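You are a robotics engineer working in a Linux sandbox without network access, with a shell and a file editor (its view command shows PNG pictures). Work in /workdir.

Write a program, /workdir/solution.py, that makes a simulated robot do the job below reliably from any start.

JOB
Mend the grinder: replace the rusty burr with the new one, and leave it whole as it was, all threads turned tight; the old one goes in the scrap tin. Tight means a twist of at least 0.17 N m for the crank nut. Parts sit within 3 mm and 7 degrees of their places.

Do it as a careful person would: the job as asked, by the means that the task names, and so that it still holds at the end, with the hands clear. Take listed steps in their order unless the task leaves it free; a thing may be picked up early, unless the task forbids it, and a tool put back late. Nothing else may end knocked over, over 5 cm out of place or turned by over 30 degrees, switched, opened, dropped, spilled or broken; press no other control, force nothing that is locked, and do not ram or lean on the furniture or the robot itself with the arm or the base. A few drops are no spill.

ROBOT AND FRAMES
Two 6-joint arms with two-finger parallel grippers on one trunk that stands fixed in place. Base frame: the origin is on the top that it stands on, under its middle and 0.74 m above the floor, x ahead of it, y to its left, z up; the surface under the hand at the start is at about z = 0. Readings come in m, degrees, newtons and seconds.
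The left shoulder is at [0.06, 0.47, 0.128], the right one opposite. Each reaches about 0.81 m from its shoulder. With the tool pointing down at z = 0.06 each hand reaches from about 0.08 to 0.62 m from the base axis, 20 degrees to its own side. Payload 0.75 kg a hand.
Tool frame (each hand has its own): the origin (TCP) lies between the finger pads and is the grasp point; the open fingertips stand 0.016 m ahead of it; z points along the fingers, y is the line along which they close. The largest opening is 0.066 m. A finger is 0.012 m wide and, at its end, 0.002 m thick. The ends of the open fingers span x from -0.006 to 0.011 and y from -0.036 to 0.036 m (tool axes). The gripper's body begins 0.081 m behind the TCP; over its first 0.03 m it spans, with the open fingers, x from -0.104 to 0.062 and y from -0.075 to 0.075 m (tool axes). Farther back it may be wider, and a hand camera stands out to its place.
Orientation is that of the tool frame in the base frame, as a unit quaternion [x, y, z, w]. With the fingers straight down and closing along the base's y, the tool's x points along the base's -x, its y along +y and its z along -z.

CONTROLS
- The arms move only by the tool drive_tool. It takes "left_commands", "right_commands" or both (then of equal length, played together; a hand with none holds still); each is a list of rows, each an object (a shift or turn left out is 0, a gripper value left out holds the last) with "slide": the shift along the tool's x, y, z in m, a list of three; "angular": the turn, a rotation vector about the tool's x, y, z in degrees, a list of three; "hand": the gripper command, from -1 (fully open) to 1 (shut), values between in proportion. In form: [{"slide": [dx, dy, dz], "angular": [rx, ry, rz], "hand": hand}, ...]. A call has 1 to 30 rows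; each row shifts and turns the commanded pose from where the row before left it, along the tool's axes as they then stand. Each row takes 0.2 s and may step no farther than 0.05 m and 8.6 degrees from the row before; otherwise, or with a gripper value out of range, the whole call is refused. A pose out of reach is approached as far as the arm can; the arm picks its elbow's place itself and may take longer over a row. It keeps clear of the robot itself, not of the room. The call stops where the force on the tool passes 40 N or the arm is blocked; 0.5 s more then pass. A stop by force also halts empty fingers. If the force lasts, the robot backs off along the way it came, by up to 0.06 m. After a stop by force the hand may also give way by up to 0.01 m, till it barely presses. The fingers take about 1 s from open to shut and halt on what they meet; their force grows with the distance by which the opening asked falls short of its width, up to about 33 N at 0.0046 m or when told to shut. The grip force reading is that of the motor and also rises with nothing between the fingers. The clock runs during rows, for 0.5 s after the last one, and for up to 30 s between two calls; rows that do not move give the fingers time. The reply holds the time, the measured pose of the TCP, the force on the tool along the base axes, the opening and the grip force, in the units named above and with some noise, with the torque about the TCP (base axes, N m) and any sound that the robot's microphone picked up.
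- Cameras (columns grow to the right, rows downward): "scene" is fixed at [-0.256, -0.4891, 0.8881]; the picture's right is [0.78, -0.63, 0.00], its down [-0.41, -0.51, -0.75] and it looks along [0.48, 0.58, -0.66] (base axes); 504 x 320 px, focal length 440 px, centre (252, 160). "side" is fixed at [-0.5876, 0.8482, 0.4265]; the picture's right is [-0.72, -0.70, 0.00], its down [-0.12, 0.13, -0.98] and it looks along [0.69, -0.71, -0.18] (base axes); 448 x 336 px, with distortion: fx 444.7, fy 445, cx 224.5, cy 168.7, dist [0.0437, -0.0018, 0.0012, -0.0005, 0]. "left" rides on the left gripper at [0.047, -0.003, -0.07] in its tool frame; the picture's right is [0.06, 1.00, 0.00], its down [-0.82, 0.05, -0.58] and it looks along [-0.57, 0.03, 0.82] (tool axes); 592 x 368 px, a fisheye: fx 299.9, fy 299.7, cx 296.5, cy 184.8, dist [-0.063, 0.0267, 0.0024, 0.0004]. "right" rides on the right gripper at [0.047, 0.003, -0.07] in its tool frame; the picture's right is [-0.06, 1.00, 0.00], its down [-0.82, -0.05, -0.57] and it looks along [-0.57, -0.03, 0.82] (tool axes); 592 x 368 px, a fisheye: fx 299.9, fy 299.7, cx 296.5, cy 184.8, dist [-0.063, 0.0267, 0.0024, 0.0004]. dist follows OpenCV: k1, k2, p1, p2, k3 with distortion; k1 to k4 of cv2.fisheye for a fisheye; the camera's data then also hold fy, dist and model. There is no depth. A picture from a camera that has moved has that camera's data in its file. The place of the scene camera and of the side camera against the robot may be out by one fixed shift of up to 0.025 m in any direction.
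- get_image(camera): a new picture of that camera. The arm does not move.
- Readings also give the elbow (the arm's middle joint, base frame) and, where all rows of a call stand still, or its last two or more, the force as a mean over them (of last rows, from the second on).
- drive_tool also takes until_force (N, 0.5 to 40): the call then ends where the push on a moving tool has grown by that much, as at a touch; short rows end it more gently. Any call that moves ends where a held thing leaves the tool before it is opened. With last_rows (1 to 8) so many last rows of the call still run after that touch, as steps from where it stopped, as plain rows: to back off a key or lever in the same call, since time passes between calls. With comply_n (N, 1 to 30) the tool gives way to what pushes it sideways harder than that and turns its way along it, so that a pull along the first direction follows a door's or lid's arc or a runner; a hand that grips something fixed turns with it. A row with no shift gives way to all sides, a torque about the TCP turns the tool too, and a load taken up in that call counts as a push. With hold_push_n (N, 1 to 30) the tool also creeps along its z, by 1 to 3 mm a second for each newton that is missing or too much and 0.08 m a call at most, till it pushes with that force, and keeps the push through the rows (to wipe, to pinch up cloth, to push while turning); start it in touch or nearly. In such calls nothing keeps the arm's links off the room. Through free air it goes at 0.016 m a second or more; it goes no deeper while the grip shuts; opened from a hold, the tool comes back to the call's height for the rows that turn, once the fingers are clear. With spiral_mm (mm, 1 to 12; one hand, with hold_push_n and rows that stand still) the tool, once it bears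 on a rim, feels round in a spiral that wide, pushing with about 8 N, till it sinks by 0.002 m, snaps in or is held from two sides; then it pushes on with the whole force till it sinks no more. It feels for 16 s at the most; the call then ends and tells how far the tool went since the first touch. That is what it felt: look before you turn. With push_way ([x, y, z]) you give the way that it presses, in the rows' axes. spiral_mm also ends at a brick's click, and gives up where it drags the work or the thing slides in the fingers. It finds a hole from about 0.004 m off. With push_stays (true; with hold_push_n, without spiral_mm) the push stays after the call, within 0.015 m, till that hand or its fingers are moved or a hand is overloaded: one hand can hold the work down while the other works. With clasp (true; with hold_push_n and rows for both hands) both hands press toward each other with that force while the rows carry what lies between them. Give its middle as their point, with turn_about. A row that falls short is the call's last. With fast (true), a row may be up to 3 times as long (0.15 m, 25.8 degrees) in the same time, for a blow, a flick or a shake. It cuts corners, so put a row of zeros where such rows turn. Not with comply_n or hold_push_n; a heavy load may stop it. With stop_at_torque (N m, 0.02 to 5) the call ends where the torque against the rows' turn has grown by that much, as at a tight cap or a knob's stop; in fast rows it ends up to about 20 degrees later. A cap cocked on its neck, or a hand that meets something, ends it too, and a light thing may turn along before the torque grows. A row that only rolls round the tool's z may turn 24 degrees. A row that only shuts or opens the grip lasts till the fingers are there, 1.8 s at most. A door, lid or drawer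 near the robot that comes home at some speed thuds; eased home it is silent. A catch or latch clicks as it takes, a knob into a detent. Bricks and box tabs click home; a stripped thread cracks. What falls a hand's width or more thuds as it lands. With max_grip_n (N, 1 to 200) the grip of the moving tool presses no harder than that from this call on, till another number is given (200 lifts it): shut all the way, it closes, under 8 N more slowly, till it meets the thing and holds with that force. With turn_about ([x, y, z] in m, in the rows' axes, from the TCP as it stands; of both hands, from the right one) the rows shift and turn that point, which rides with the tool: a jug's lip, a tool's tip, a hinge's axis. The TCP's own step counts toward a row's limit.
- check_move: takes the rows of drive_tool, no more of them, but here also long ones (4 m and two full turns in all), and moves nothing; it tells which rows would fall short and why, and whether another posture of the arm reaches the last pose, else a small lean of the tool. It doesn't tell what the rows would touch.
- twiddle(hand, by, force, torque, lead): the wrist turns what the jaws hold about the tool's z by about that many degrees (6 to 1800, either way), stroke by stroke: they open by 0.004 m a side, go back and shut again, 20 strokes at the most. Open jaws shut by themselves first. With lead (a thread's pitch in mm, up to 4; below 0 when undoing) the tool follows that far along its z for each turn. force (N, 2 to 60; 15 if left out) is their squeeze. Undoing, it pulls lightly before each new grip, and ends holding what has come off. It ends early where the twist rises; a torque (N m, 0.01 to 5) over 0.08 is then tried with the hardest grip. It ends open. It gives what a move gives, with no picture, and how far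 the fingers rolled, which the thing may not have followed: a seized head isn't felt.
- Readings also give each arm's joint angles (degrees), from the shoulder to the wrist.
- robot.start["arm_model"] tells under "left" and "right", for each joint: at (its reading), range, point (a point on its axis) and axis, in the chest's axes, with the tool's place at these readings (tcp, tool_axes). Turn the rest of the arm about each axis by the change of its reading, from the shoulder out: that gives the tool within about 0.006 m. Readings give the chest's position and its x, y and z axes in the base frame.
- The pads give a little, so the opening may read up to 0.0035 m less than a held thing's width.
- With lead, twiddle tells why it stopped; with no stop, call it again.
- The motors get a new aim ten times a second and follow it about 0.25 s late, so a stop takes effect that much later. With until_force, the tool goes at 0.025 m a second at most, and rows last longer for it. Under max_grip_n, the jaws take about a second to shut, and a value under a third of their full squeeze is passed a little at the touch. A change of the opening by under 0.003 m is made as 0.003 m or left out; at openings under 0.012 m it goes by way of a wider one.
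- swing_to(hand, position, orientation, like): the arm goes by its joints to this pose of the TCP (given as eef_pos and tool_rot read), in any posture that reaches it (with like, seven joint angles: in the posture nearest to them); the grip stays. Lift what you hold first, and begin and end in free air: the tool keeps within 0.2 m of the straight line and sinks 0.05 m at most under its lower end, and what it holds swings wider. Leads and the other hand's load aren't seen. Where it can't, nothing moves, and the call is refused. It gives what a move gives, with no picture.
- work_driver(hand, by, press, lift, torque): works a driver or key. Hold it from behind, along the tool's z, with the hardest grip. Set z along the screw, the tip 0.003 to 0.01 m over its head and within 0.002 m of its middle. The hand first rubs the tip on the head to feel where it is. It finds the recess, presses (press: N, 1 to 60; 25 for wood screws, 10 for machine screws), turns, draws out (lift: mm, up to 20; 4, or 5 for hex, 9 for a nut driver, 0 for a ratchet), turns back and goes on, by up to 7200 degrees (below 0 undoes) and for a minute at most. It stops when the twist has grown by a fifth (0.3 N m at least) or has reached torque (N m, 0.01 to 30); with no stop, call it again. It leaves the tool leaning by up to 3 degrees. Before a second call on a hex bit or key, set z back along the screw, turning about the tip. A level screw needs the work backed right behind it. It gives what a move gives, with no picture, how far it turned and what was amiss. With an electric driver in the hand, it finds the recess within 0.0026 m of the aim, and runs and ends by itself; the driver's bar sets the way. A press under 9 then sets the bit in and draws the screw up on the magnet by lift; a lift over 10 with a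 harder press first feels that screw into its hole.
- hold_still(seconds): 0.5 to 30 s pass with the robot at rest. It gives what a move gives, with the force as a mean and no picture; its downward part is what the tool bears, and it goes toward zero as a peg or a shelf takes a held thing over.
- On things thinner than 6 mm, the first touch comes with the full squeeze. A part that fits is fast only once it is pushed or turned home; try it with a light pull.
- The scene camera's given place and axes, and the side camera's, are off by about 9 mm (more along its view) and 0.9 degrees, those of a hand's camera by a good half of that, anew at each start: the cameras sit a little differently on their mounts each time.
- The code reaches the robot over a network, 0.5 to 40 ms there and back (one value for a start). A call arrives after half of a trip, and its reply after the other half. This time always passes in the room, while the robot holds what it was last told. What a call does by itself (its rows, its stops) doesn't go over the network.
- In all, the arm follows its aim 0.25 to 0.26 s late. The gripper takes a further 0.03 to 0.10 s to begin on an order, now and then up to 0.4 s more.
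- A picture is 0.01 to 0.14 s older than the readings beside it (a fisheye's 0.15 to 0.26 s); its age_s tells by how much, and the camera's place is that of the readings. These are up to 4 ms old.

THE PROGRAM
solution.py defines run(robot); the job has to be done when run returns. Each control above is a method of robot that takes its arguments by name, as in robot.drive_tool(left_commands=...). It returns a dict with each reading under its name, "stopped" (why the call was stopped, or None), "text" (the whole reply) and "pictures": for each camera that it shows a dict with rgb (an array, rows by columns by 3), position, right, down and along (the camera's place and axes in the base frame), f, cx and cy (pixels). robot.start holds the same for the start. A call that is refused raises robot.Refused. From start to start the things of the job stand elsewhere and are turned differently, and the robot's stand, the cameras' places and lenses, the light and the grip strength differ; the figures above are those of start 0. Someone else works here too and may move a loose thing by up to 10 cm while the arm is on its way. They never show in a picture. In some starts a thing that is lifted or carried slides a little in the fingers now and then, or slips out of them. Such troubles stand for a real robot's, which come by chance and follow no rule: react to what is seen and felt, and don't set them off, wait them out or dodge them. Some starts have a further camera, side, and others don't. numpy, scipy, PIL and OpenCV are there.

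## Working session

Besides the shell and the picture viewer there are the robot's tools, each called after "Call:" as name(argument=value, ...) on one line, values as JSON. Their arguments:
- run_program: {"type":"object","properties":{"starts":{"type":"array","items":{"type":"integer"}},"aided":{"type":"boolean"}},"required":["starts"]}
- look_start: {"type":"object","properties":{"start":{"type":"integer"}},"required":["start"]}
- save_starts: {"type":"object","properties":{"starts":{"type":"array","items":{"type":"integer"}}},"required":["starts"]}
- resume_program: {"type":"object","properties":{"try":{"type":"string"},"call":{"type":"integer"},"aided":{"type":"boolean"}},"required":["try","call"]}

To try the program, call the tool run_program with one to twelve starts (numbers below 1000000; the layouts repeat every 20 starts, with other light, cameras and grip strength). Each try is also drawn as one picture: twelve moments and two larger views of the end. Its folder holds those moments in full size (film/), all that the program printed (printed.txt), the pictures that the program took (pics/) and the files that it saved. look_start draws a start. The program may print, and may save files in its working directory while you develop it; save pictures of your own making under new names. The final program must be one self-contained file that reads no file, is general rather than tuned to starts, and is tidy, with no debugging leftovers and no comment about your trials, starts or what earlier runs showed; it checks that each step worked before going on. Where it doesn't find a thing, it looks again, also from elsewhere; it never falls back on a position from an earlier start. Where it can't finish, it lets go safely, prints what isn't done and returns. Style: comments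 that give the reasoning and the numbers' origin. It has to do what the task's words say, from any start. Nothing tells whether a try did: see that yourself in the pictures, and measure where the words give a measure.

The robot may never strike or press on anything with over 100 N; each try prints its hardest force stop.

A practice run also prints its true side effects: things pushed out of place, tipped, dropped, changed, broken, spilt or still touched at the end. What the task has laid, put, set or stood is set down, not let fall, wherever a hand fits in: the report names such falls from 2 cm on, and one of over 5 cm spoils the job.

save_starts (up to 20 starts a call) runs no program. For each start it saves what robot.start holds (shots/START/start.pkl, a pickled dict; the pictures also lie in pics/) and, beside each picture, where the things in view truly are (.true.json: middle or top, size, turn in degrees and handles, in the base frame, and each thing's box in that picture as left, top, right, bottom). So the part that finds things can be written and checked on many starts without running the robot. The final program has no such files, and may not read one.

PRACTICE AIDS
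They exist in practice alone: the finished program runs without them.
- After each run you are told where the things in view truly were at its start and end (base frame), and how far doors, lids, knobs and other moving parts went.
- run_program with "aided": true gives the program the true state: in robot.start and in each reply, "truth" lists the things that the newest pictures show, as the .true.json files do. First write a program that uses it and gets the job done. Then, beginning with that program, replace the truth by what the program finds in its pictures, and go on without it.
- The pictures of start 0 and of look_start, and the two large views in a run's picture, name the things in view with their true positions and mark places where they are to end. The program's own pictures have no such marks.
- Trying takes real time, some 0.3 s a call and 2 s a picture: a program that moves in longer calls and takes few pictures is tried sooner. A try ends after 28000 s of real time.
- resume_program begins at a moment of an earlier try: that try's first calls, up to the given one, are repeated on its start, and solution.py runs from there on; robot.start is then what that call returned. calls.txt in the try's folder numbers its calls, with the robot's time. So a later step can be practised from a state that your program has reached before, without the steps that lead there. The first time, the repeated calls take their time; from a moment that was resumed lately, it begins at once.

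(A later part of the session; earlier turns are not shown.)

```bash
cd /workdir && cat src/c_model.py src/d_hand.py
```

```text
# ---------------------------------------------------------------- the things of the job

OPEN = 0.066
# The middle of the pads' last centimetre, in the tool frame.
PAD = np.array([4, 0, 14]) * MM
SHAFT_TIP = 194 * MM
TIN_FLOOR = 4 * MM
ALL_ROUND = range(-165, 181, 15)

# A disc or ring by which a thing is first noticed: material, centre, inner and outer radius.
Blob = namedtuple("Blob", "stuff centre inner outer")
# The tool's pose in a part's frame, the opening that it reads there, and how awkward that is.
Grip = namedtuple("Grip", "T width cost")


class Thing:
    """Something to be found in pictures. Its sizes are in mm, measured in close pictures; those
    of the grinder's parts are given as they sit in the whole grinder, crank toward -y.

    It looks the same after a turn by period (0: any turn). rests are the ways it can lie on a
    table, as a tilt about y after a turn about z, in degrees.
    """

    def __init__(self, name, solids, blobs, period=2 * math.pi, rests=((0, 0),)):
        self.name, self.solids, self.period = name, solids, period
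        self.blobs = [Blob(stuff, np.array(centre) * MM, inner * MM, outer * MM)
                      for stuff, centre, inner, outer in blobs]
        self.rests = [rot([0, tilt * DEG, 0]) @ rot(turn * DEG * UP) for tilt, turn in rests]
        self.hull = np.vstack([solid.hull for solid in solids])
        self.foot = self.hull[:, 2].min()
        self.middle = pose((self.hull.min(0) + self.hull.max(0)) / 2)
        self.size = np.linalg.norm(np.ptp(self.hull, axis=0))
        self.T, self.seen = None, False

    def points(self, T=None):
        return apply(self.T if T is None else T, self.hull)

    def centre(self, T=None):
        return ((self.T if T is None else T) @ self.middle)[:3, 3]

    def lying(self, place, R):
        """The pose with the turn R whose middle is over place and whose lowest point is at it."""
        T = pose(place, R) @ inv(self.middle)
        return raised(T, place[2] - self.points(T)[:, 2].min())


class Part(Thing):
    """A thing that is carried. On the way to its seat it has to enter something at each of the
    heights in gates. With its grips it can be seated; rescues take it up however it has fallen.
    On its side it rests just as well after a turn about its axis by roll."""

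    def __init__(self, name, solids, blobs, period, rests, roll, gates, grips, rescues):
        super().__init__(name, solids, blobs, period, rests)
        self.gates, self.grips, self.rescues = [gate * MM for gate in gates], grips, rescues
        self.pad = apply(grips[0].T, PAD)[2]
        self.clear = max(self.gates[0], SHAFT_TIP - self.foot)
        self.layings = np.array([rest @ rot(turn * DEG * UP) for rest in self.rests
                                 for turn in range(0, 360, roll)])

    def clearance(self, grip, ups):
        """The open hand's least height over a table on which the part lies, for each of the
        directions ups in its frame. The hand may lean 4 degrees more than is read."""
        shape = hand_points(opening(grip.width))
        hand = apply(grip.T, shape) @ ups.T - 4 * DEG * (PAD[2] - shape[:, 2:])
        return hand.min(0) - (self.hull @ ups.T).min(0)

    def laying(self, grip, upright_worth=2.0):
        """The best way to lay the part down with a grip, and its price. That counts the part's
        tilt, the hand's lean and, most of all, any want of room for the hand."""
        ups = self.layings[:, 2]
        cost = (upright_worth * np.arccos(ups[:, 2].clip(-1, 1)) + slant(-ups @ grip.T[:3, 2])
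                + 2 * np.maximum(0, -self.clearance(grip, ups)) / MM)
        return self.layings[cost.argmin()], cost.min()


def slant(cosine):
    """The price of a hand that leans from straight down: 1 at 45 degrees."""
    return (np.arccos(np.clip(cosine, -1, 1)) / (45 * DEG)) ** 2


def grips_on(pad, width, turns, leans, at=(0, 0), point=PAD, cost=0.0):
    """Grips across an upright cylinder, with the given point of the tool at the height pad."""
    return [Grip(pose(np.array([*at, pad]) * MM, downward(turn * DEG, lean * DEG)) @ pose(-point),
                 width * MM, cost) for turn in turns for lean in leans]


def opening(width):
    return min(OPEN, width + 0.024)


def body():
    """Bare steel only mirrors what is round it, so it hides things but gives no outline."""
    return Thing("grinder", [
        Box("wood", (-60.2, 60.2), (-60.2, 60.2), (88.8, 97)),
        Box("wood", (-54.5, 54.5), (-54.5, 54.5), (10, 88.8)),
        Box("wood", (-61.2, 61.2), (-77, 77), (0, 10)),
        Box("mirror", (-72, -54), (-7, 7), (27, 41)),
        Lathe("black", [(31.9, 97), (31.9, 107.5), (26, 107.5)], rims=[0, 1]),
        Lathe("mirror", [(5, 97), (5, 180), (3, 180), (3, 194), (0, 194)], rims=[]),
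    ], [("green", (0, 0, 150), 24, 48)])


def tin():
    walls = ([Box("red", x, (-53, 53), (0, 25)) for x in ((-63, -62), (62, 63))]
             + [Box("red", (-63, 63), y, (0, 25)) for y in ((-53, -52), (52, 53))])
    return Thing("scrap tin", [Box("red", (-62, 62), (-52, 52), (0, 4))] + walls,
                 [("red", (0, 0, 15), 0, 58)], math.pi)


def nut():
    """It is held on the wrist's axis, so that the last joint alone can turn it."""
    return Part("crank nut", [
        Lathe("brass", [(3.2, 181), (7, 181), (7, 186), (12.1, 186), (12.1, 195), (3.2, 195),
                        (3.2, 181)], rims=[0, 1, 3, 4, 5], sharp=True),
    ], [("brass", (0, 0, 190), 4, 12)], 0, [(0, 0), (43, 0), (90, 0), (180, 0)], roll=15,
        gates=[13], grips=grips_on(185.5, 23.8, ALL_ROUND, [0], point=PAD * UP),
        rescues=grips_on(188.5, 23.8, ALL_ROUND, ALL_ROUND))


def crank():
    """It tumbles about its long arm, so a rescue takes the knob along that, clear of the arm."""
    return Part("crank", [
        Lathe("black", [(4, 169), (10.9, 169), (10.9, 181), (4, 181)], rims=[1, 2]),
        Box("black", (-6.9, 6.9), (-89, 0), (169.5, 174)),
        Lathe("wood", [(7, 174), (7, 181.1), (12.9, 189), (12.9, 203.9), (10.6, 207.5), (7, 209),
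                       (0, 209)], rims=range(6), at=(0, -82.2)),
    ], [("wood", (0, -82.2, 197), 0, 12), ("black", (0, 0, 175), 4, 11)], 2 * math.pi,
        [(tilt, 0) for tilt in (0, 75, -75, 132, -132)], roll=360,
        gates=[25, 11], grips=grips_on(175, 21.5, (-90, 90), [12]),
        rescues=grips_on(196, 25.5, ALL_ROUND, range(-120, 121, 15), at=(0, -82.2)))


def hopper():
    """Its enamel is so glossy that the cone's outside may take any colour. A rescue takes the
    hub from above or, as it barely fits between the fingers, at some cost the collar from below."""
    return Part("hopper", [
        Lathe("green", [(50.3, 151), (50.3, 152), (47.7, 152), (25.5, 118), (25.5, 107),
                        (29.1, 107), (29.1, 119.5)], rims=[0, 1, 4, 5], sharp=True),
        Lathe("any", [(29.1, 119.5), (50.3, 151)], rims=[1]),
        Lathe("green", [(5, 138), (10.9, 138), (10.9, 169), (5, 169)], rims=[1, 2], sharp=True),
        Box("green", (-4, 4), (-44, 44), (142, 147), sharp=True),
    ], [("green", (0, 0, 145), 20, 46)], math.pi, [(0, 0), (64, 0), (157, 0), (180, 0)], roll=15,
        gates=[56, 42, 12], grips=grips_on(153, 21.5, (-90, 90), [12]),
        rescues=grips_on(160, 21.5, ALL_ROUND, range(-45, 46, 15))
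        + grips_on(113, 57.5, ALL_ROUND, [*range(-180, -104, 10), *range(110, 180, 10)], cost=1))


def burr(name, face, wall):
    """A ring with two ears, held above them for its seat and between them for a rescue from
    below. The new one's faces look grey, while its walls mirror the table."""
    ears = [Box(face, (-8.4, 8.4), y, (97, 106), sharp=True) for y in ((24, 32.1), (-32.1, -24))]
    return Part(name, [
        Lathe(face, [(24.9, 118.3), (24.9, 119), (20.6, 119)], rims=[1, 2], sharp=True),
        Lathe(face, [(16.6, 97), (24.9, 97), (24.9, 97.7)], rims=[1], sharp=True),
        Lathe(wall, [(24.9, 97.7), (24.9, 118.3)], rims=[]),
        Lathe(wall, [(20.6, 119), (16.6, 97)], rims=[]),
    ] + ears, [(face, (0, 0, 108), 17, 25)], math.pi,
        [(0, 0), (90, -30), (90, 0), (90, 30), (180, 0)], roll=180, gates=[11],
        grips=[grip for turn in range(-60, 61, 15) for grip in
               grips_on(114.3, 49.5, (turn - 90, turn + 90), (12, 24), cost=(turn / 60) ** 2)],
        rescues=grips_on(114.3, 49.5, ALL_ROUND, range(-45, 46, 15))
        + grips_on(108, 49.5, (-120, -90, -60, 60, 90, 120), ALL_ROUND))


@functools.lru_cache
def hand_points(width):
    """Points on the underside of the fingers, their rail, the camera and the motor's box."""
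    half = width / MM / 2
    blocks = [((0, 10), (half, half + 3), 16), ((-8, 14), (half, half + 10), -6),
              ((-18, 18), (half, half + 20), -28), ((-27, 20), (half, half + 32), -52),
              ((-28, 28), (0, 80), -72), ((40, 66), (0, 22), -58), ((-104, -50), (0, 45), -94),
              ((-50, 62), (0, 45), -100)]
    points = np.vstack([Box("black", x, y, (z, z)).hull for x, y, z in blocks])
    return np.unique(np.vstack([points, points * (1, -1, 1)]), axis=0)


def finger_edges(width):
    """Three straight outline edges of each finger, as (side, from, to) in the tool frame."""
    for side in (-1, 1):
        near, far = (np.array([x * MM, side * width / 2, 16 * MM]) for x in (9.6, -0.8))
        yield side, far + 55 * MM * np.array([-0.37, side * 0.10, -1]), far
        yield side, far, near
        yield side, near, near + 22 * MM * np.array([0.20, side * 0.43, -1])


def finger_outline(view, width, T):
    points, tangents = [], []
    for side, a, b in finger_edges(width):
        share = np.linspace(0.12, 0.88, max(8, int(np.linalg.norm(b - a) / (1.5 * MM))))
        points.append(a + np.outer(share, b - a))
        tangents.append(np.tile(side * (b - a), (len(share), 1)))
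    points = apply(T, np.vstack(points))
    pixels, normals = normals_of(view, points, np.vstack(tangents) @ T[:3, :3].T)
    keep = view.shows(pixels)
    return Outline(points[keep], pixels[keep], normals[keep], np.full(keep.sum(), "black"))


def hide_fingers(view, width, T):
    """Marks the pixels that the fingers and their carriers cover."""
    for side in (-1, 1):
        corners = np.array([(-27, 7, -54), (-0.8, 0, 16), (9.6, 0, 16), (13.6, 8.6, -4),
                            (17, 30, -20), (18, 70, -22), (-27, 90, -54)]) * (MM, side * MM, MM)
        corners[:, 1] += side * width / 2
        rim = np.vstack([np.linspace(a, b, 10) for a, b in zip(corners, np.roll(corners, -1, 0))])
        shape = [np.round(view.project(apply(T, rim))).astype(np.int32)]
        cv2.fillPoly(view.hidden, shape, 1)
        cv2.polylines(view.hidden, shape, True, 1, 7)
    view.hidden[view.rays(np.dstack(np.meshgrid(np.arange(view.width), np.arange(view.height))))
                [..., 2] < 0.47] = 1


# ---------------------------------------------------------------- one arm and its camera

JOINTS = [0, 1, 3, 4, 5, 6]
# Friction lets each joint stand anywhere within this band round its command (measured by
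# running the joints slowly to and fro).
PLAY = np.array([0.72, 1.45, 1.2, 0.35, 0.5, 0.65]) * DEG
# From arm_model: the wrist lies this far behind the TCP, and two links of about equal length
# join it to the shoulder. At REACH the elbow is still bent by 15 degrees.
WRIST, LINK, REACH = 0.2, 0.303, 0.601


class Hand:
    """An arm. Its poses are true ones: the readings plus joint offsets found by its camera."""

    def __init__(self, robot, side):
        self.robot, self.side = robot, side
        model, chest = robot.start["arm_model"][side], np.array(robot.start["chest position"])
        self.tool = pose(np.array(model["tcp"]) + chest, square_up(model["tool_axes"]))
        self.points, axes = np.array(model["point"])[JOINTS] + chest, np.array(model["axis"])[JOINTS]
        # The arms mirror each other. Here the last joint of both counts the way a nut is undone.
        self.signs = np.r_[np.ones(5), -np.sign(axes[5] @ self.tool[:3, 2])]
        self.axes = axes * (self.signs / np.linalg.norm(axes, axis=1))[:, None]
        self.at = np.radians(model["at"])[JOINTS] * self.signs
        self.shoulder = self.points[1]
        self.offset, self.sag = np.zeros(6), np.zeros(6)
        self.load, self.held, self.squeezed = None, None, 0.0
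        self.read(robot.start)
        view = View(robot.start["pictures"][side])
        self.eye = inv(self.T) @ view.T
        self.eye_known = self.find_fingers(view)
        self.reset_command()

    def fk(self, q):
        """Tool pose and Jacobian at joint angles q."""
        T, axes, points = np.eye(4), [], []
        for axis, point, angle in zip(self.axes, self.points, q - self.at):
            axes.append(T[:3, :3] @ axis)
            points.append(apply(T, point))
            R = rot(axis * angle)
            T = T @ pose(point - R @ point, R)
        T, axes = T @ self.tool, np.array(axes)
        return T, np.vstack([np.cross(axes, T[:3, 3] - np.array(points)).T, axes.T])

    def ik(self, T, q):
        """Joint readings near q that bring the tool truly to T, or None."""
        q = q + self.offset
        for _ in range(40):
            now, J = self.fk(q)
            error = gap(now, T)
            if np.abs(error).max() < 5e-6:
                return q - self.offset
            step = np.linalg.solve(J.T @ J + 1e-6 * np.eye(6), J.T @ error)
            q = q + step * min(1, 0.4 / np.abs(step).max())
            q[2] = max(q[2], 3 * DEG)
        return None

    @property
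    def T(self):
        return self.fk(self.q + self.offset)[0]

    def bearing(self, place):
        return math.atan2(place[1] - self.shoulder[1], place[0] - self.shoulder[0])

    def roll_at(self, T):
        """The last joint's angle with the tool at T."""
        return wrap(heading_of(T) - self.bearing(T[:3, 3]))

    def links(self, T):
        """Wrist and elbow with the tool at T."""
        wrist = T[:3, 3] - WRIST * T[:3, 2]
        out = wrist - self.shoulder
        over = UP - out * out[2] / (out @ out)
        rise = math.sqrt(max(0.0, LINK ** 2 - out @ out / 4))
        return wrist, self.shoulder + out / 2 + rise * over / np.linalg.norm(over)

    def strain(self, T):
        """0 for an easy posture, rising to about 1 at a joint's limit, and infinite beyond.
        A wrist that is nearly straight spins wildly for small moves, so that is a limit too."""
        wrist, elbow = self.links(T)
        span, forearm = np.linalg.norm(wrist - self.shoulder), (wrist - elbow) / LINK
        bend = math.acos(np.clip(forearm @ T[:3, 2], -1, 1))
        hinge, lateral = np.cross(forearm, T[:3, 2]), toward(self.bearing(wrist) + math.pi / 2)
        roll = abs(math.atan2(hinge @ T[:3, 0], hinge @ T[:3, 1]))
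        if (span > REACH or math.hypot(*(wrist - self.shoulder)[:2]) < 0.16 or roll > 160 * DEG
                or abs(self.roll_at(T)) > 160 * DEG or not 20 * DEG < bend < 123 * DEG
                or hinge @ lateral < 0):
            return math.inf
        return (max(0.0, span - 0.54) / (REACH - 0.54)) ** 2 + 0.5 * (roll / math.pi) ** 2

    def headroom(self, T):
        """How far the tool can rise from T."""
        out = self.links(T)[0] - self.shoulder
        return min(math.sqrt(max(0.0, REACH ** 2 - out[:2] @ out[:2])) - out[2], 0.38 - T[2, 3])

    def between(self, A, B, share):
        """A pose on the way from A to B that turns the way the last joint's range allows."""
        turn = (self.bearing(B[:3, 3]) + self.roll_at(B)) - (self.bearing(A[:3, 3]) + self.roll_at(A))
        tilt = rotvec(rot(-turn * UP) @ B[:3, :3] @ A[:3, :3].T)
        return pose(A[:3, 3] + share * (B[:3, 3] - A[:3, 3]),
                    rot(share * turn * UP) @ rot(share * tilt) @ A[:3, :3])

    def read(self, reply):
        side = self.side
        told = pose(reply[side + "_eef_pos"],
                    Rotation.from_quat(reply[side + "_tool_rot"]).as_matrix())
        q = np.radians(reply[side + "_joint angles"])[JOINTS] * self.signs
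        # Angles come in steps of 0.1 degree, the place in steps of 0.1 mm: blend the two.
        T, J = self.fk(q)
        weight = np.repeat([1 / 1e-4, 1 / 1.2e-3], 3)
        A = J * weight[:, None]
        self.q = q + np.linalg.solve(A.T @ A + np.eye(6) / 8e-4 ** 2, A.T @ (gap(T, told) * weight))
        self.width = reply[side + "_gripper_width"]
        self.force = np.array(reply[side + "_wrist_force"])
        self.twist = reply[side + "_ft_torque"][2]
        return reply

    def reset_command(self):
        """Rows count from the commanded pose, which no reading tells. A swing of no length sets
        it to where the arm stands; where that is refused, it is near there anyway."""
        self.command, T = self.q.copy(), self.fk(self.q)[0]
        with contextlib.suppress(self.robot.Refused):
            self.read(self.robot.swing_to(
                hand=self.side, position=T[:3, 3].tolist(),
                orientation=Rotation.from_matrix(T[:3, :3]).as_quat().tolist(),
                like=np.insert(self.q * self.signs / DEG, 2, 0).tolist()))

    def rows(self, commands):
        """The rows from joint command to joint command, cut where they would be too long."""
        last = self.command
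        for q in commands:
            step = gap(np.eye(4), inv(self.fk(last)[0]) @ self.fk(q)[0])
            rolls = np.array_equal(q[:5], last[:5])
            count = math.ceil(max(1, np.linalg.norm(step[:3]) / 0.045,
                                  np.linalg.norm(step[3:]) / ((20 if rolls else 8) * DEG)))
            poses = [self.fk(between)[0] for between in np.linspace(last, q, count + 1)]
            for before, after in zip(poses, poses[1:]):
                step = gap(np.eye(4), inv(before) @ after)
                yield {"slide": step[:3].tolist(), "angular": (step[3:] / DEG).tolist()}
            last = q

    def send(self, commands, rest=0, **options):
        """Drives through joint commands and stands still for rest rows. Tells if it was stopped."""
        rows, stopped = list(self.rows(commands)) + [{}] * rest, None
        while rows and not stopped:
            call, rows = {self.side + "_commands": rows[:30]}, rows[30:]
            stopped = self.read(self.robot.drive_tool(**call, **options))["stopped"]
        self.command = commands[-1].copy()
        if stopped:
            self.reset_command()
        if self.load and (abs(self.width - self.squeezed) > 5 * MM
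                          or "left the tool" in (stopped or "")):
            part = self.load
            self.let_go()
            raise Setback(f"the {part.name} slipped out of the fingers")
        if stopped and not (options and "torque" in stopped):
            raise Setback(f"the {self.side} arm {stopped}")
        return bool(stopped)

    def follow(self, path, touching=False):
        """Runs through joint readings, leading each joint by half its play the way it turns.
        What a joint still trails by in free air is its sag under the load."""
        for piece in np.array_split(np.array(path), math.ceil(len(path) / 27)):
            start, last, command = self.q, self.q, self.command
            sense, commands = np.zeros(6), []
            for q in piece:
                turns = np.abs(q - last) > 0.1 * DEG
                sense = np.where(turns, np.sign(q - last), sense)
                command = np.where(turns, q + self.sag + 0.85 * sense * PLAY / 2, command)
                last = np.where(turns, q, last)
                commands.append(command)
            self.send(commands, rest=1)
            slid = (sense != 0) & (np.abs(self.q - start) > 0.3 * DEG) & (not touching)
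            lag = self.command - self.q - 0.85 * sense * PLAY / 2
            self.sag += slid * 0.5 * (lag - self.sag)

    def line(self, *poses, step=0.015, touching=False):
        """Moves the tool in straight lines through poses, by step or 6 degrees a row at most."""
        start, q, path = self.T, self.q, []
        for T in poses:
            turn = np.linalg.norm(gap(start, self.between(start, T, 0.25))[3:]) * 4
            count = max(1, math.ceil(np.linalg.norm(T[:3, 3] - start[:3, 3]) / step),
                        math.ceil(turn / (6 * DEG)))
            for i in range(1, count + 1):
                q = self.ik(self.between(start, T, i / count), q)
                if q is None:
                    raise Setback(f"the {self.side} arm cannot reach {np.round(T[:3, 3], 3)}")
                path.append(q)
            start = T
        self.follow(path, touching)

    def settle(self, T, within=0.5 * MM, tries=8, height=3.0):
        """Creeps onto T, by choice with the joints that friction already lets slide that way.
        The height may be off by so many times more. Joints that stick and slip cannot make the
        smallest steps, so each try asks for less."""
        weight = np.array([1, 1, 0.5, 0.08, 0.08, 0.08])
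        for _ in range(tries):
            now, J = self.fk(self.q + self.offset)
            error = gap(now, T)
            if (math.hypot(*error[:2]) < within and abs(error[2]) < height * within
                    and np.linalg.norm(error[3:]) < max(0.8 * DEG, within / 0.06)):
                return True
            within *= 1.2
            A, lag = J * weight[:, None], self.command - self.q - self.sag
            lever = np.linalg.norm(A, axis=0)
            slack = np.maximum(0, 0.4 - np.r_[lag / PLAY, -lag / PLAY])
            cost = np.diag(np.tile(lever, 2) * (0.12 + 0.7 * slack))
            both = nnls(np.vstack([np.c_[A, -A], cost]), np.r_[error * weight, np.zeros(12)])[0]
            step = both[:6] - both[6:]
            jump = np.sign(step) * np.maximum(0, 0.275 * PLAY - np.sign(step) * lag)
            step = np.clip((np.abs(step) * lever > 0.2 * MM) * (step + jump), -2 * DEG, 2 * DEG)
            self.send([self.command + step])
        return False

    def roll(self, to, step=20 * DEG, **options):
        """Turns the last joint alone; tells whether a stop ended that early."""
        angles = np.linspace(self.command[5], to, 2 + int(abs(to - self.command[5]) / step))
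        return self.send([np.r_[self.command[:5], angle] for angle in angles[1:]], 2, **options)

    def relax(self):
        """Takes the push off, so that nothing springs when the fingers open."""
        self.send([self.q + self.sag])

    def jaws(self, width):
        rows = [{"hand": float(np.clip(1 - 2 * width / OPEN, -1, 1))}]
        self.read(self.robot.drive_tool(**{self.side + "_commands": rows}))

    def take(self, part, grip):
        self.jaws(0)
        if abs(self.width - grip.width) > 3 * MM:
            raise Setback(f"the fingers did not close on the {part.name}")
        # The fingers have pushed it to the middle between them.
        held = inv(self.T) @ part.T
        self.load, self.squeezed = part, self.width
        self.held = pose((0, -(held @ grip.T)[1, 3], 0)) @ held

    @property
    def grip(self):
        return Grip(inv(self.held), self.squeezed, 0)

    def let_go(self, width=None):
        if self.load:
            self.load.T, self.load.seen, self.load = self.T @ self.held, False, None
        self.jaws(width or opening(max(self.width, self.squeezed)))

    def look(self):
        """A picture taken at rest, with the camera's true place and the fingers masked out."""
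        self.read(self.robot.hold_still(seconds=0.5))
        view = View(self.robot.get_image(camera=self.side)["pictures"][self.side])
        view.T = self.T @ self.eye
        if not self.eye_known and self.width > OPEN - MM:
            self.eye_known = self.find_fingers(view)
            view.T = self.T @ self.eye
        hide_fingers(view, self.width, inv(self.eye))
        return view

    def find_fingers(self, view):
        """Finds how the camera sits on the hand, from the open fingers' outline."""
        guess = inv(self.eye)
        edge = finger_outline(view, self.width, guess)
        steps = np.arange(-22, 23, 2.0) * MM
        shifts = np.stack(np.meshgrid(steps, steps, steps), -1).reshape(-1, 3)
        black = cv2.GaussianBlur(view.like["black"], (0, 0), 3)
        at, out = view.project(edge.points[::3, None] + shifts), 5 * edge.normals[::3, None]
        best = shifts[(sample(black, at - out) - sample(black, at + out)).mean(0).argmax()]
        found = fit(view, lambda T: finger_outline(view, self.width, T), pose(best) @ guess,
                    [5 * MM] * 3 + [0.35 * DEG, 0.15 * DEG, 0.35 * DEG], pose(PAD))
        say("fingers", self.side, found.share, mmdeg(gap(self.eye, inv(found.T))))  #D
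        if found.share > 0.8:
            self.eye = inv(found.T)
        return found.share > 0.8
```

```bash
cd /workdir && cat src/e_room.py src/f_scene.py
```

```text
# ---------------------------------------------------------------- finding things

def table_grid(cell):
    x, y = np.meshgrid(np.arange(-0.15, 0.75, cell), np.arange(-0.7, 0.7, cell), indexing="ij")
    return np.dstack([x, y, 0 * x])


def disc(radius, cell):
    n = math.ceil(radius / cell)
    return np.hypot(*np.mgrid[-n:n + 1, -n:n + 1]) * cell


def places_of(view, blob, height, count=6):
    """Places at which the picture, seen as a map at some height, shows a blob."""
    cell = max(2 * MM, blob.outer / 12)
    grid = table_grid(cell) + height * UP
    like, shown = (np.float32(a) for a in view.match(blob.stuff, grid))
    r = disc(2.1 * blob.outer, cell)

    def mean(inner, outer):
        mask = (r >= inner) & (r <= outer)
        mask = np.float32(mask / mask.sum())
        return cv2.filter2D(like, -1, mask) / np.maximum(cv2.filter2D(shown, -1, mask), 0.7)

    score = mean(blob.inner, blob.outer) - 1.5 * mean(1.6 * blob.outer, 2.1 * blob.outer)
    for _ in range(count):
        i, j = np.unravel_index(score.argmax(), score.shape)
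        if score[i, j] < 0.15:
            return
        score[np.linalg.norm(grid - grid[i, j], axis=2) < 1.5 * blob.outer] = 0
        yield grid[i, j]


def guesses(view, thing, blob, place, level):
    """For each way a thing can rest on a level, the turns that lay its outline best round its
    blob, seen toward place. From one turn tried to the next it moves by about 7 pixels."""
    eye = view.T[:3, 3]
    pixel = np.linalg.norm(place - eye) / view.focal[0]
    extent = np.linalg.norm(thing.hull - blob.centre, axis=1).max()
    step = np.clip(7 * pixel / extent, 4 * DEG, 20 * DEG)
    for rest in thing.rests:
        height = apply(thing.lying(level * UP, rest), blob.centre)[2]
        at = eye + (place - eye) * (height - eye[2]) / (place[2] - eye[2])
        period = thing.period if abs(rest[2, 2]) > 0.99 else 2 * math.pi
        poses = [pose(at, rot(yaw * UP) @ rest) @ pose(-blob.centre)
                 for yaw in np.linspace(0, period, 1 + int(period / step), endpoint=False)]
        scores = np.array([best_shift(view, outline(view, thing.solids, inv(view.T) @ T),
                                      (4 * MM + 0.1 * extent) / pixel)[1] for T in poses])
        peaks = scores * (scores >= np.maximum(np.roll(scores, 1), np.roll(scores, -1)))
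        yield from (poses[i] for i in np.argsort(-peaks)[:3] if peaks[i] > 0)


def identify(view, thing, poses, others=()):
    """The best fit from any of the poses: resting as guessed, or leaning on something. A ring
    fits nearly as well at any turn, so all turns are tried for its ears or its bar."""
    def refit(T, tilt=0.6, **options):
        return measure(view, thing, T, (8, 8, 3, tilt, tilt, 10), others,
                       about=inv(T) @ pose(thing.centre(T)), **options)

    fits = sorted((refit(T, shift=18) for T in poses), key=evidence, reverse=True)
    fits = [found for found in fits[:3] if found.count]
    if not fits or len(thing.rests) == 1:
        return fits[0] if fits else NO_FIT
    for found in fits[:2] if thing.period == math.pi else ():
        if abs(found.T[2, 2]) > 0.9:
            fits += [refit(found.T @ upright(0, 0, 0, turn * DEG)) for turn in range(15, 180, 15)]
    best = max(fits, key=evidence)
    leaning = max((refit(found.T, 15) for found in [best] + fits[:3] if found.count), key=evidence)
    return leaning if evidence(leaning) > 1.15 * evidence(best) else best


def measure(view, thing, guess, spread, others=(), solids=None, about=None, **options):
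    """Fits a thing near the pose guess; others are (thing, pose) pairs that may hide it."""
    eye = inv(view.T)
    hiding = [(solid, eye @ T) for other, T in others for solid in other.solids]
    spread = np.array(spread) * np.repeat([MM, DEG], 3)
    found = fit(view, lambda T: outline(view, solids or thing.solids, T, hiding, spacing=4),
                eye @ guess, spread, thing.middle if about is None else about, **options)
    trace(view, thing, solids or thing.solids, hiding, guess, found)  #D
    return found._replace(T=view.T @ found.T)


def evidence(found):
    """Edge points that bear a fit out, less half as many as do not."""
    return found.count * (1.5 - 0.5 / max(found.share, 0.01))


# ---------------------------------------------------------------- where there is room

class Room:
    """Maps of the table: the heights of what stands on it, and where it was seen to be bare."""

    CELL = 5 * MM
    # Room kept round obstacles, sideways and above: at the least, and by choice.
    MARGINS = ((7 * MM, 3 * MM), (25 * MM, 18 * MM))

    def __init__(self, shoulders):
        self.grid = table_grid(self.CELL)
        # A mast stands in the middle, and each arm on a low eight-sided plate.
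        self.robot = np.float32(self.within((0, 0), 0.06))
        sides = np.array([toward(angle * DEG) for angle in range(0, 360, 45)]).T
        for shoulder in shoulders:
            plate = ((self.grid - shoulder) @ sides).max(2) < 0.102
            self.robot += 0.012 * plate + 0.14 * self.within(shoulder, 0.065)
        # Till the leaflet is found, its height may be met anywhere.
        self.leaflet = np.full_like(self.robot, 0.265)

    def within(self, place, radius):
        return np.linalg.norm(self.grid[..., :2] - place[:2], axis=2) < radius

    def cells(self, points):
        cells = np.round((points[..., :2] - self.grid[0, 0, :2]) / self.CELL).astype(int)
        return np.clip(cells, 0, np.array(self.robot.shape) - 1)

    def at(self, chart, points):
        cells = self.cells(points)
        return chart[cells[..., 0], cells[..., 1]]

    def heights(self, things):
        heights = np.maximum(self.robot, self.leaflet)
        for thing in things:
            for solid in thing.solids:
                points, layer = apply(thing.T, solid.hull), np.zeros_like(heights)
                cv2.fillConvexPoly(layer, cv2.convexHull(np.int32(self.cells(points)[:, ::-1])),
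                                   float(points[:, 2].max()))
                heights = np.maximum(heights, layer)
        return heights

    def floors(self, things):
        """For each of the margins, the height that any point of the hand has to stay above."""
        heights = self.heights(things)
        return [cv2.dilate(np.where(heights > TIN_FLOOR + 3 * MM, heights + above, -1).astype(np.float32),
                           np.uint8(disc(beside, self.CELL) <= beside + MM))
                for beside, above in self.MARGINS]

    def depths(self, floors, hand, T, points):
        """How far the tool at T has to rise to clear each floor; the forearm counts too."""
        wrist, elbow = hand.links(T)
        side = 0.03 * toward(hand.bearing(wrist) + math.pi / 2)
        arm = np.linspace(wrist, elbow, 16) - 0.035 * UP
        points = np.vstack([apply(T, points), arm, arm + side, arm - side])
        return np.array([(self.at(floor, points) - points[:, 2]).max() for floor in floors])

    def bare(self, view):
        """Where a picture shows the table top, and which cells it shows at all."""
        like, shown = view.match("table", self.grid)
        return cv2.medianBlur(np.float32(like), 3) > 0.5, shown

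    def find_leaflet(self, views, near):
        """The leaflet is an easel 0.42 m wide: find its foot line, with table before it and
        paper behind it. From there it rises to 0.265 m within 0.09 m and is 0.195 m deep."""
        table = np.any([self.bare(view)[0] for view in views], 0)
        paper = np.any([view.match("steel", self.grid)[0] > 0.5 for view in views], 0) & ~table
        chart = np.float32(paper) - table
        x, y = np.mgrid[-45:46, -45:46] * self.CELL
        best = (0.3, None, None)
        for yaw in np.arange(-60, 61, 2) * DEG:
            depth, along = x * math.cos(yaw) + y * math.sin(yaw), y * math.cos(yaw) - x * math.sin(yaw)
            mask = np.sign(depth) * (np.abs(depth) < 0.03) * (np.abs(along) < 0.21)
            score = cv2.filter2D(chart, -1, np.float32(mask / np.abs(mask).sum()),
                                 borderType=cv2.BORDER_CONSTANT) * self.within(near, 0.33)
            if score.max() > best[0]:
                best = (score.max(), self.grid.reshape(-1, 3)[score.argmax()], yaw)
        _, foot, yaw = best
        say("leaflet", best[0], foot, yaw and yaw / DEG)  #D
        if foot is None:
            return False
        depth, along = (self.grid - foot) @ toward(yaw), (self.grid - foot) @ toward(yaw + math.pi / 2)
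        self.leaflet = np.float32(np.clip(depth * 0.265 / 0.09, 0.01, 0.265)
                                  * ((depth > -5 * MM) & (depth < 0.2) & (np.abs(along) < 0.22)))
        return True

    def route(self, floors, hand, goal, points):
        """The shortest way to goal: straight or bowed to a side, and lifted over what is below.
        A load is raised before it goes across, so that it is never swung toward a thing."""
        start, best = hand.T, (math.inf, None)
        line = goal[:3, 3] - start[:3, 3]
        turn = abs(hand.roll_at(goal) - hand.roll_at(start))
        shares = np.linspace(0, 1, 3 + int(max(np.linalg.norm(line) / 0.012, turn / (5 * DEG))))
        straight = [hand.between(start, goal, share) for share in shares]
        aside = toward(math.atan2(line[1], line[0]) + math.pi / 2)
        for bow in (0, 0.06, -0.06, 0.12, -0.12, 0.2, -0.2):
            poses = [pose(bow * math.sin(math.pi * s) * aside) @ T for s, T in zip(shares, straight)]
            least, wanted = np.array([self.depths(floors, hand, T, points) for T in poses]).T
            lowest = np.array([apply(T, points)[:, 2].min() for T in poses])
            least, wanted = np.maximum(least, -lowest), np.maximum(wanted, 0.018 - lowest)
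            most = np.array([hand.headroom(T) for T in poses])
            lifts = taut(shares, np.clip(wanted, 0, 0.3))
            if hand.load:
                level = np.array([T[2, 3] for T in poses])
                lifts = np.maximum.accumulate((level + lifts)[::-1])[::-1] - level
            lifts = np.minimum(lifts, most)
            poses = [raised(T, lift) for T, lift in zip(poses, lifts)]
            if (least > lifts).any():
                continue
            poses.append(goal)
            places = np.array([T[:3, 3] for T in [start] + poses])
            cost = (np.linalg.norm(np.diff(places, axis=0), axis=1).sum() + abs(bow)
                    + 10 * np.clip(wanted - lifts, 0, 0.03).max())
            best = min(best, (cost, poses), key=lambda option: option[0])
        return best[1]


def taut(x, y):
    """The heights of a string pulled tight over the points (x, y)."""
    corners = []
    for point in zip(x, y):
        while len(corners) > 1:
            (x0, y0), (x1, y1) = corners[-2:]
            if (y1 - y0) * (point[0] - x0) > (point[1] - y0) * (x1 - x0):
                break
            corners.pop()
        corners.append(point)
    return np.interp(x, *zip(*corners))


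# ---------------------------------------------------------------- what is where

class Scene:
    """Knows where the things are, moves the hands among them and looks at them."""

    def __init__(self, robot):
        self.hands = [Hand(robot, "left"), Hand(robot, "right")]
        self.room = Room([hand.shoulder for hand in self.hands])
        self.body, self.tin = body(), tin()
        self.nut, self.crank, self.hopper = nut(), crank(), hopper()
        self.old, self.new = burr("rusty burr", "rust", "rust"), burr("new burr", "steel", "mirror")
        self.everything = [self.body, self.tin, self.nut, self.crank, self.hopper, self.old, self.new]
        # How unsure the joint offsets of both arms are, and the grinder's x, y and turn.
        self.doubt = np.diag(np.r_[np.tile([0.6, 0.7, 0.9, 2.5, 2.5, 2.5], 2) * DEG,
                                   0.05, 0.05, 10 * DEG] ** 2)

    def things(self, *but):
        held = [hand.load for hand in self.hands]
        return [thing for thing in self.everything
                if thing.T is not None and thing not in held and thing not in but]

    def over(self, below, place, reach):
        return below.T is not None and (np.abs(apply(inv(below.T), place)[:2]) < reach).all()

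    def mounted(self, thing):
        return thing is self.body or (thing.T is not None and tilt_of(thing.T) < 30 * DEG and
                                      self.over(self.body, apply(thing.T, thing.foot * UP), 0.03))

    def in_tin(self, place):
        return self.over(self.tin, place, (0.062, 0.052))

    def grinder(self):
        return [thing for thing in self.things() if self.mounted(thing)]

    def misfit(self, part):
        """Shift and turn of a part against its place in the grinder."""
        about = pose(part.foot * UP)
        error = gap(about, inv(self.body.T) @ part.T @ about)
        error[5] = wrap(error[5], part.period) if part.period else 0
        return error

    def lies(self, part):
        """Seated means within the task's 3 mm and 7 degrees. A part that is right down has
        been centred by its seat, so its height is what counts."""
        if self.mounted(part):
            error = np.abs(self.misfit(part))
            near = (error[:3] < (4 * MM, 4 * MM, 2.5 * MM)).all() and np.linalg.norm(error[3:]) < 6.2 * DEG
            return "seat" if near else "grinder"
        if not self.in_tin(part.centre()):
            return "table"
        inside = np.abs(apply(inv(self.tin.T), part.points())[:, :2]) < (0.066, 0.056)
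        return "tin" if inside.all() and part.centre()[2] < TIN_FLOOR + 0.03 else "brim"

    # ------------------------------------------------------------ moving about

    def shape(self, hand):
        points = hand_points(hand.width)
        return np.vstack([points, hand.load.points(hand.held)]) if hand.load else points

    def travel(self, hand, goal):
        """One arm moves at a time, while the other waits over its own side of the table."""
        for other in self.hands:
            if other is not hand:
                self.rest(other)
        self.go(hand, goal)

    def go(self, hand, goal):
        route = self.room.route(self.room.floors(self.things()), hand, goal, self.shape(hand))
        if route is None:
            raise Setback(f"the {hand.side} hand has no clear way to {np.round(goal[:3, 3], 2)}")
        if not hand.load:
            route = route[:-2:2] + route[-2:]
        hand.line(*route, step=0.015 if hand.load else 0.027)

    def rest(self, hand):
        place = (0.28, hand.shoulder[1], 0.32)
        if np.linalg.norm(hand.T[:3, 3] - place) > 0.05:
            self.go(hand, pose(place, downward(0)))

    def viewpoint(self, hand, target, distance, heading=None):
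        """A pose that shows target just under the fingertips, 22 degrees from the tool's z."""
        heading = hand.bearing(target) if heading is None else heading
        floors, shape = self.room.floors(self.things()), self.shape(hand)
        heights = self.room.heights([thing for thing in self.things()
                                     if np.linalg.norm((thing.centre() - target)[:2]) > 0.03])
        options = []
        for turn, lean, further in itertools.product((0, 25, -25, 50, -50, 90, -90),
                                                     (0, 10, 20, 30), (1, 1.25, 1.6)):
            R = downward(heading + turn * DEG, lean * DEG)
            eye = target - distance * further * R @ (-math.sin(22 * DEG), 0, math.cos(22 * DEG))
            T, sight = pose(eye - R @ hand.eye[:3, 3], R), np.linspace(eye, target, 30)[:-3]
            cost = abs(turn) / 60 + lean / 30 + 2 * (further - 1) + hand.strain(T)
            if (cost < math.inf and hand.headroom(T) > 0
                    and self.room.depths(floors, hand, T, shape)[1] < 0):
                hidden = self.leaflet_found and (self.room.at(heights, sight) > sight[:, 2]).any()
                options.append((cost + 3 * hidden, T))
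        return min(options, key=lambda option: option[0])[1] if options else None

    def look_at(self, hand, target, distance, heading=None):
        T = self.viewpoint(hand, target, distance, heading)
        if T is None:
            return None
        if np.linalg.norm(gap(hand.T, T) * (1, 1, 1, 0.1, 0.1, 0.1)) > 0.015:
            self.travel(hand, T)
        return hand.look()

    def nearest(self, place):
        busy = [hand for hand in self.hands if hand.load]
        return busy[0] if busy else min(
            self.hands, key=lambda hand: np.linalg.norm(hand.shoulder[:2] - place[:2]))

    # ------------------------------------------------------------ measuring

    def around(self, place, *but):
        """What may hide a thing at place."""
        return ([(thing, thing.T) for thing in self.things(*but) if thing.seen
                 and np.linalg.norm((thing.centre() - place)[:2]) < 0.2]
                + [(hand.load, hand.T @ hand.held) for hand in self.hands
                   if hand.load and hand.load not in but])

    def calibrate(self, hand, view, found):
        """The grinder stands upright and fast, so its picture tells how far the joints' readings
        are off. A Kalman step; the offsets drift a little with posture and load."""
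        mine = slice(0, 6) if hand is self.hands[0] else slice(6, 12)
        in_camera, about = inv(view.T) @ found.T @ self.body.middle, self.body.middle

        def error(x):
            camera = hand.fk(hand.q + x[mine])[0] @ hand.eye
            return gap(about, inv(upright(x[12], x[13], 0, x[14])) @ camera @ in_camera)

        P = self.doubt
        P[mine, mine] += np.eye(6) * (0.1 * DEG) ** 2
        noise = (np.linalg.inv(found.info + np.eye(6))
                 + np.diag(np.repeat([0.1 * MM, 0.1 * DEG], 3) ** 2))
        x = before = np.r_[self.hands[0].offset, self.hands[1].offset, self.body.T[:2, 3],
                           yaw_of(self.body.T)]
        say("  calibrate", hand.side, mmdeg(error(x)), round(found.share, 2), found.count)  #D
        for _ in range(3):
            J = np.array([error(x + 1e-6 * unit) - error(x) for unit in np.eye(15)]).T / 1e-6
            gain = P @ J.T @ np.linalg.inv(J @ P @ J.T + noise)
            x = before - gain @ (error(x) + J @ (before - x))
        self.doubt = P - gain @ J @ P
        hand.offset = x[mine]
        self.hands[0].offset, self.hands[1].offset = x[:6], x[6:12]
        shift = upright(x[12], x[13], 0, x[14]) @ inv(self.body.T)
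        for thing in self.grinder():
            thing.T = shift @ thing.T
        view.T = hand.T @ hand.eye

    def sight(self, hand, view):
        """Corrects a hand by the grinder, if the picture shows enough of it."""
        whole = [self.body] + [self.hopper] * (self.hopper in self.things() and self.hopper.seen
                                               and self.lies(self.hopper) == "seat")
        solids = [solid for thing in whole for solid in thing.solids]
        others = self.around(self.body.T[:3, 3], *whole)
        if not self.hopper.seen:
            others.append((self.hopper, self.body.T))
        for options in ({"reaches": (6, 4, 3, 2, 2)}, {"shift": 24}):
            found = measure(view, self.body, self.body.T, (4, 4, 4, 1.5, 1.5, 1.5), others, solids,
                            **options)
            if found.sure and found.count > 60:
                self.calibrate(hand, view, found)
                return True
        return False

    def face_grinder(self, hand, heading=None):
        """A close picture of the grinder, by which the hand has been corrected."""
        heading = hand.bearing(self.body.T[:3, 3]) if heading is None else heading
        for turn, distance in ((0, 0.22), (0, 0.28), (30, 0.25), (-30, 0.25)):
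            view = self.look_at(hand, self.body.T[:3, 3] + 0.11 * UP, distance, heading + turn * DEG)
            if view and self.sight(hand, view):
                return view
        raise Setback("the grinder is not to be seen where it stood")

    def sighting(self, view, thing):
        """The best fit of a thing on the table or in the tin: as it was, else anyhow."""
        heights, eye = self.room.heights([self.body]), view.T[:3, 3]

        def in_sight(place):
            sight = np.linspace(place, eye, 60)
            return (np.linalg.norm(place - eye) < 0.6
                    and (self.room.at(heights, sight) < sight[:, 2] + 0.03).all())

        def level(place):
            return TIN_FLOOR * (thing is not self.tin and self.in_tin(place))

        best = NO_FIT
        if thing.T is not None and not self.mounted(thing):
            place = thing.centre()
            guess = thing.lying(place * (1, 1, 0) + level(place) * UP, thing.T[:3, :3])
            best = identify(view, thing, [guess], self.around(place, thing))
        say("    known", thing.name, round(best.share, 2), best.count)  #D
        for blob in thing.blobs:
            if best.sure and best.share > 0.8:
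                break
            for place in filter(in_sight, places_of(view, blob, blob.centre[2] - thing.foot)):
                found = identify(view, thing, guesses(view, thing, blob, place, level(place)),
                                 self.around(place, thing))
                say("    blob", place, round(found.share, 2), found.count, round(tilt_of(found.T) / DEG))  #D
                if found.sure and evidence(found) > 1.15 * evidence(best) * best.sure:
                    best = found
        return best if best.sure else NO_FIT

    def spot(self, view, thing):
        found = self.sighting(view, thing)
        if found.count:
            self.note(thing, found.T)
        return found.count > 0

    def note(self, thing, T):
        """Of a thing's poses that look alike, the one nearest to the last known is kept."""
        if thing.T is not None:
            turn = yaw_of(inv(thing.T) @ T)
            T = T @ upright(0, 0, 0, (wrap(turn, thing.period) if thing.period else 0) - turn)
        lean = np.cross(T[:3, 2], UP) * np.sign(T[2, 2])
        if np.linalg.norm(lean) < 5 * DEG:
            T = pose(thing.centre(T), rot(lean) @ T[:3, :3]) @ inv(thing.middle)
        thing.T, thing.seen = T, True
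        say("  note", thing.name, versus(thing))  #D

    def spot_mounted(self, view, part):
        """Finds a part on the grinder: in its seat, or stuck on the way there."""
        others, best = self.around(self.body.T[:3, 3], part), NO_FIT
        yaw, about = yaw_of(self.body.T), pose(part.pad * UP)
        for height in [0] + part.gates + [THREAD] * (part is self.nut):
            turns = np.arange(0, part.period or 1, 20 * DEG) if height else [0]
            # Till the nut clamps it, the crank hangs to its knob's side by 4 degrees.
            for turn, droop in itertools.product(turns, [0, 4 * DEG][:1 + (part is self.crank)]):
                guess = (upright(*self.body.T[:2, 3], height, yaw + turn) @ about
                         @ pose(R=rot([droop, 0, 0])) @ inv(about))
                found = measure(view, part, guess, (0.6, 0.6, 3, 2, 2, 8), others, about=about)
                best = max(best, found, key=lambda f: f.share * f.sure)
            if best.share > 0.7:
                break
        if best.sure:
            if part.period and abs(wrap(yaw_of(best.T) - yaw_of(part.T))) > part.period / 2:
                best = best._replace(T=best.T @ upright(0, 0, 0, part.period))
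            part.T, part.seen = best.T, True
            say("  mounted", part.name, mmdeg(self.misfit(part)), round(best.share, 2), versus(part))  #D
        return best.sure

    def weigh(self, hand, view):
        """Measures how the part sits in the fingers. They centre it between them and keep it
        parallel to them, but it may slide or swing along the pads, or have rolled as they shut."""
        part, best = hand.load, NO_FIT
        others, pad = self.around(hand.T[:3, 3], part), pose(PAD)
        turns = (0, 12, -12, 24, -24) if part in (self.old, self.new) else (0,)
        for swing in (0, 8, -8, 18, -18):
            for turn in turns:
                held = (pad @ pose(R=rot([0, swing * DEG, 0])) @ inv(pad) @ hand.held
                        @ upright(0, 0, 0, turn * DEG))
                found = measure(view, part, hand.T @ held, (3, 1, 3, 1, 4, 3), others,
                                about=inv(held) @ pad)
                best = max(best, found, key=lambda f: f.share * f.sure)
            if best.share > 0.75:
                break
        if best.sure:
            held = inv(hand.T) @ best.T
            say("  weigh", part.name, mmdeg(gap(hand.held @ pose(part.pad * UP), held @ pose(part.pad * UP))), round(best.share, 2), best.count)  #D
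            hand.held = held
        return best.sure

    # ------------------------------------------------------------ searching

    def lookouts(self, near):
        """Pictures of the table, beginning at the place near and going farther and farther."""
        places = [np.array([x, y, 0.0]) for x in (0.12, 0.27, 0.42) for y in np.linspace(-0.4, 0.4, 6)]
        places.sort(key=lambda place: np.linalg.norm(place[:2] - near[:2]))
        first = near * (1, 1, 0)
        for place, turn, distance in ([(first, 0, 0.25), (first, 50, 0.33)]
                                      + [(place, 0, 0.38) for place in places]):
            hand = self.nearest(place)
            if self.room.at(self.room.leaflet * self.leaflet_found, place) < 0.1:
                view = self.look_at(hand, place, distance, hand.bearing(place) + turn * DEG)
                if view:
                    yield view

    def confirm(self, hand, thing):
        """A close look, which tells a thing from a chance likeness to it."""
        place = thing.centre()
        heading = heading_of(hand.T) if abs(hand.roll_at(hand.T)) < 1 else None
        view = self.look_at(hand, place, 0.115 + 0.7 * thing.size, heading)
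        found = self.sighting(view, thing) if view else NO_FIT
        if evidence(found) > 30:
            self.note(thing, found.T)
        return evidence(found) > 30

    def locate(self, thing, hand=None):
        """Looks for a thing where it was last, then round about."""
        near = self.body.T[:3, 3] if thing.T is None else thing.centre()
        hand, thing.seen = hand or self.nearest(near), False
        if self.over(self.body, near, 0.11) and near[2] > 0.09:
            heading = heading_of(hand.T) if abs(hand.roll_at(hand.T)) < 1 else hand.bearing(near)
            for turn in (0, 50):
                if self.spot_mounted(self.face_grinder(hand, heading + turn * DEG), thing):
                    return
        elif thing.T is not None and self.confirm(hand, thing):
            return
        for view in self.lookouts(near):
            if self.spot(view, thing) and self.confirm(self.nearest(thing.centre()), thing):
                return
        raise Trouble(f"the {thing.name} is not to be found")

    def find_grinder(self, hand):
        """Finds the whole grinder with a hand whose readings may still be off by degrees."""
        solids = self.body.solids + self.hopper.solids + self.crank.solids
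        side, blob = np.sign(hand.shoulder[1]), self.body.blobs[0]
        places = [(x, side * y, 0.1) for y in (0.05, 0.2, -0.1, 0.35) for x in (0.25, 0.15, 0.38)]
        if self.body.T is not None:
            places = [self.body.T[:3, 3] + 0.1 * UP] + places
        for place in places:
            view = self.look_at(hand, np.array(place), 0.32)
            for x, y, _ in places_of(view, blob, blob.centre[2]) if view else ():
                found = max((measure(view, self.body, upright(x, y, 0, yaw * DEG),
                                     (15, 15, 15, 4, 4, 10), (), solids,
                                     reaches=(16, 12, 9, 6, 4, 3, 2, 2))
                             for yaw in range(0, 360, 30)), key=lambda f: f.share * f.count)
                if found.sure and found.count > 100:
                    if self.body.T is None:
                        for thing in (self.body, self.nut, self.crank, self.hopper, self.old):
                            thing.T, thing.seen = upright(*found.T[:2, 3], 0, yaw_of(found.T)), True
                    self.calibrate(hand, view, found)
                    return True
        return False

    def survey(self):
        """Each hand is corrected by the grinder from three sides and then maps its half."""
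        self.leaflet_found, views = False, []
        hands = sorted(self.hands, key=lambda hand: abs(hand.T[1, 3]))
        for hand in hands:
            if not self.find_grinder(hand):
                raise Trouble(f"the {hand.side} hand does not find the grinder")
            place = self.body.T[:3, 3]
            for turn in (-40, 40):
                view = self.look_at(hand, place + 0.1 * UP, 0.28, hand.bearing(place) + turn * DEG)
                if view and self.sight(hand, view):
                    views.append(view)
            for out, heading in ((0.05, 0), (0.2, 0)):
                view = self.look_at(hand, place + (0.05, out * np.sign(hand.shoulder[1]), 0), 0.38, heading)
                if view:
                    views.append(view)
        self.leaflet_found = self.room.find_leaflet(views, self.body.T[:3, 3])
        if not self.leaflet_found:
            raise Trouble("the leaflet is not to be found, so it cannot be kept clear of")
        # From here on the grinder is the fixed point that the hands are corrected by.
        self.doubt[12:], self.doubt[:, 12:] = 0, 0
        say("survey", versus(self.body), [hand.offset / DEG for hand in self.hands])  #D
        for thing in (self.tin, self.new):
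            found = max((self.sighting(view, thing) for view in views), key=evidence)
            if evidence(found) > 40:
                self.note(thing, found.T)
            else:
                self.locate(thing)
```

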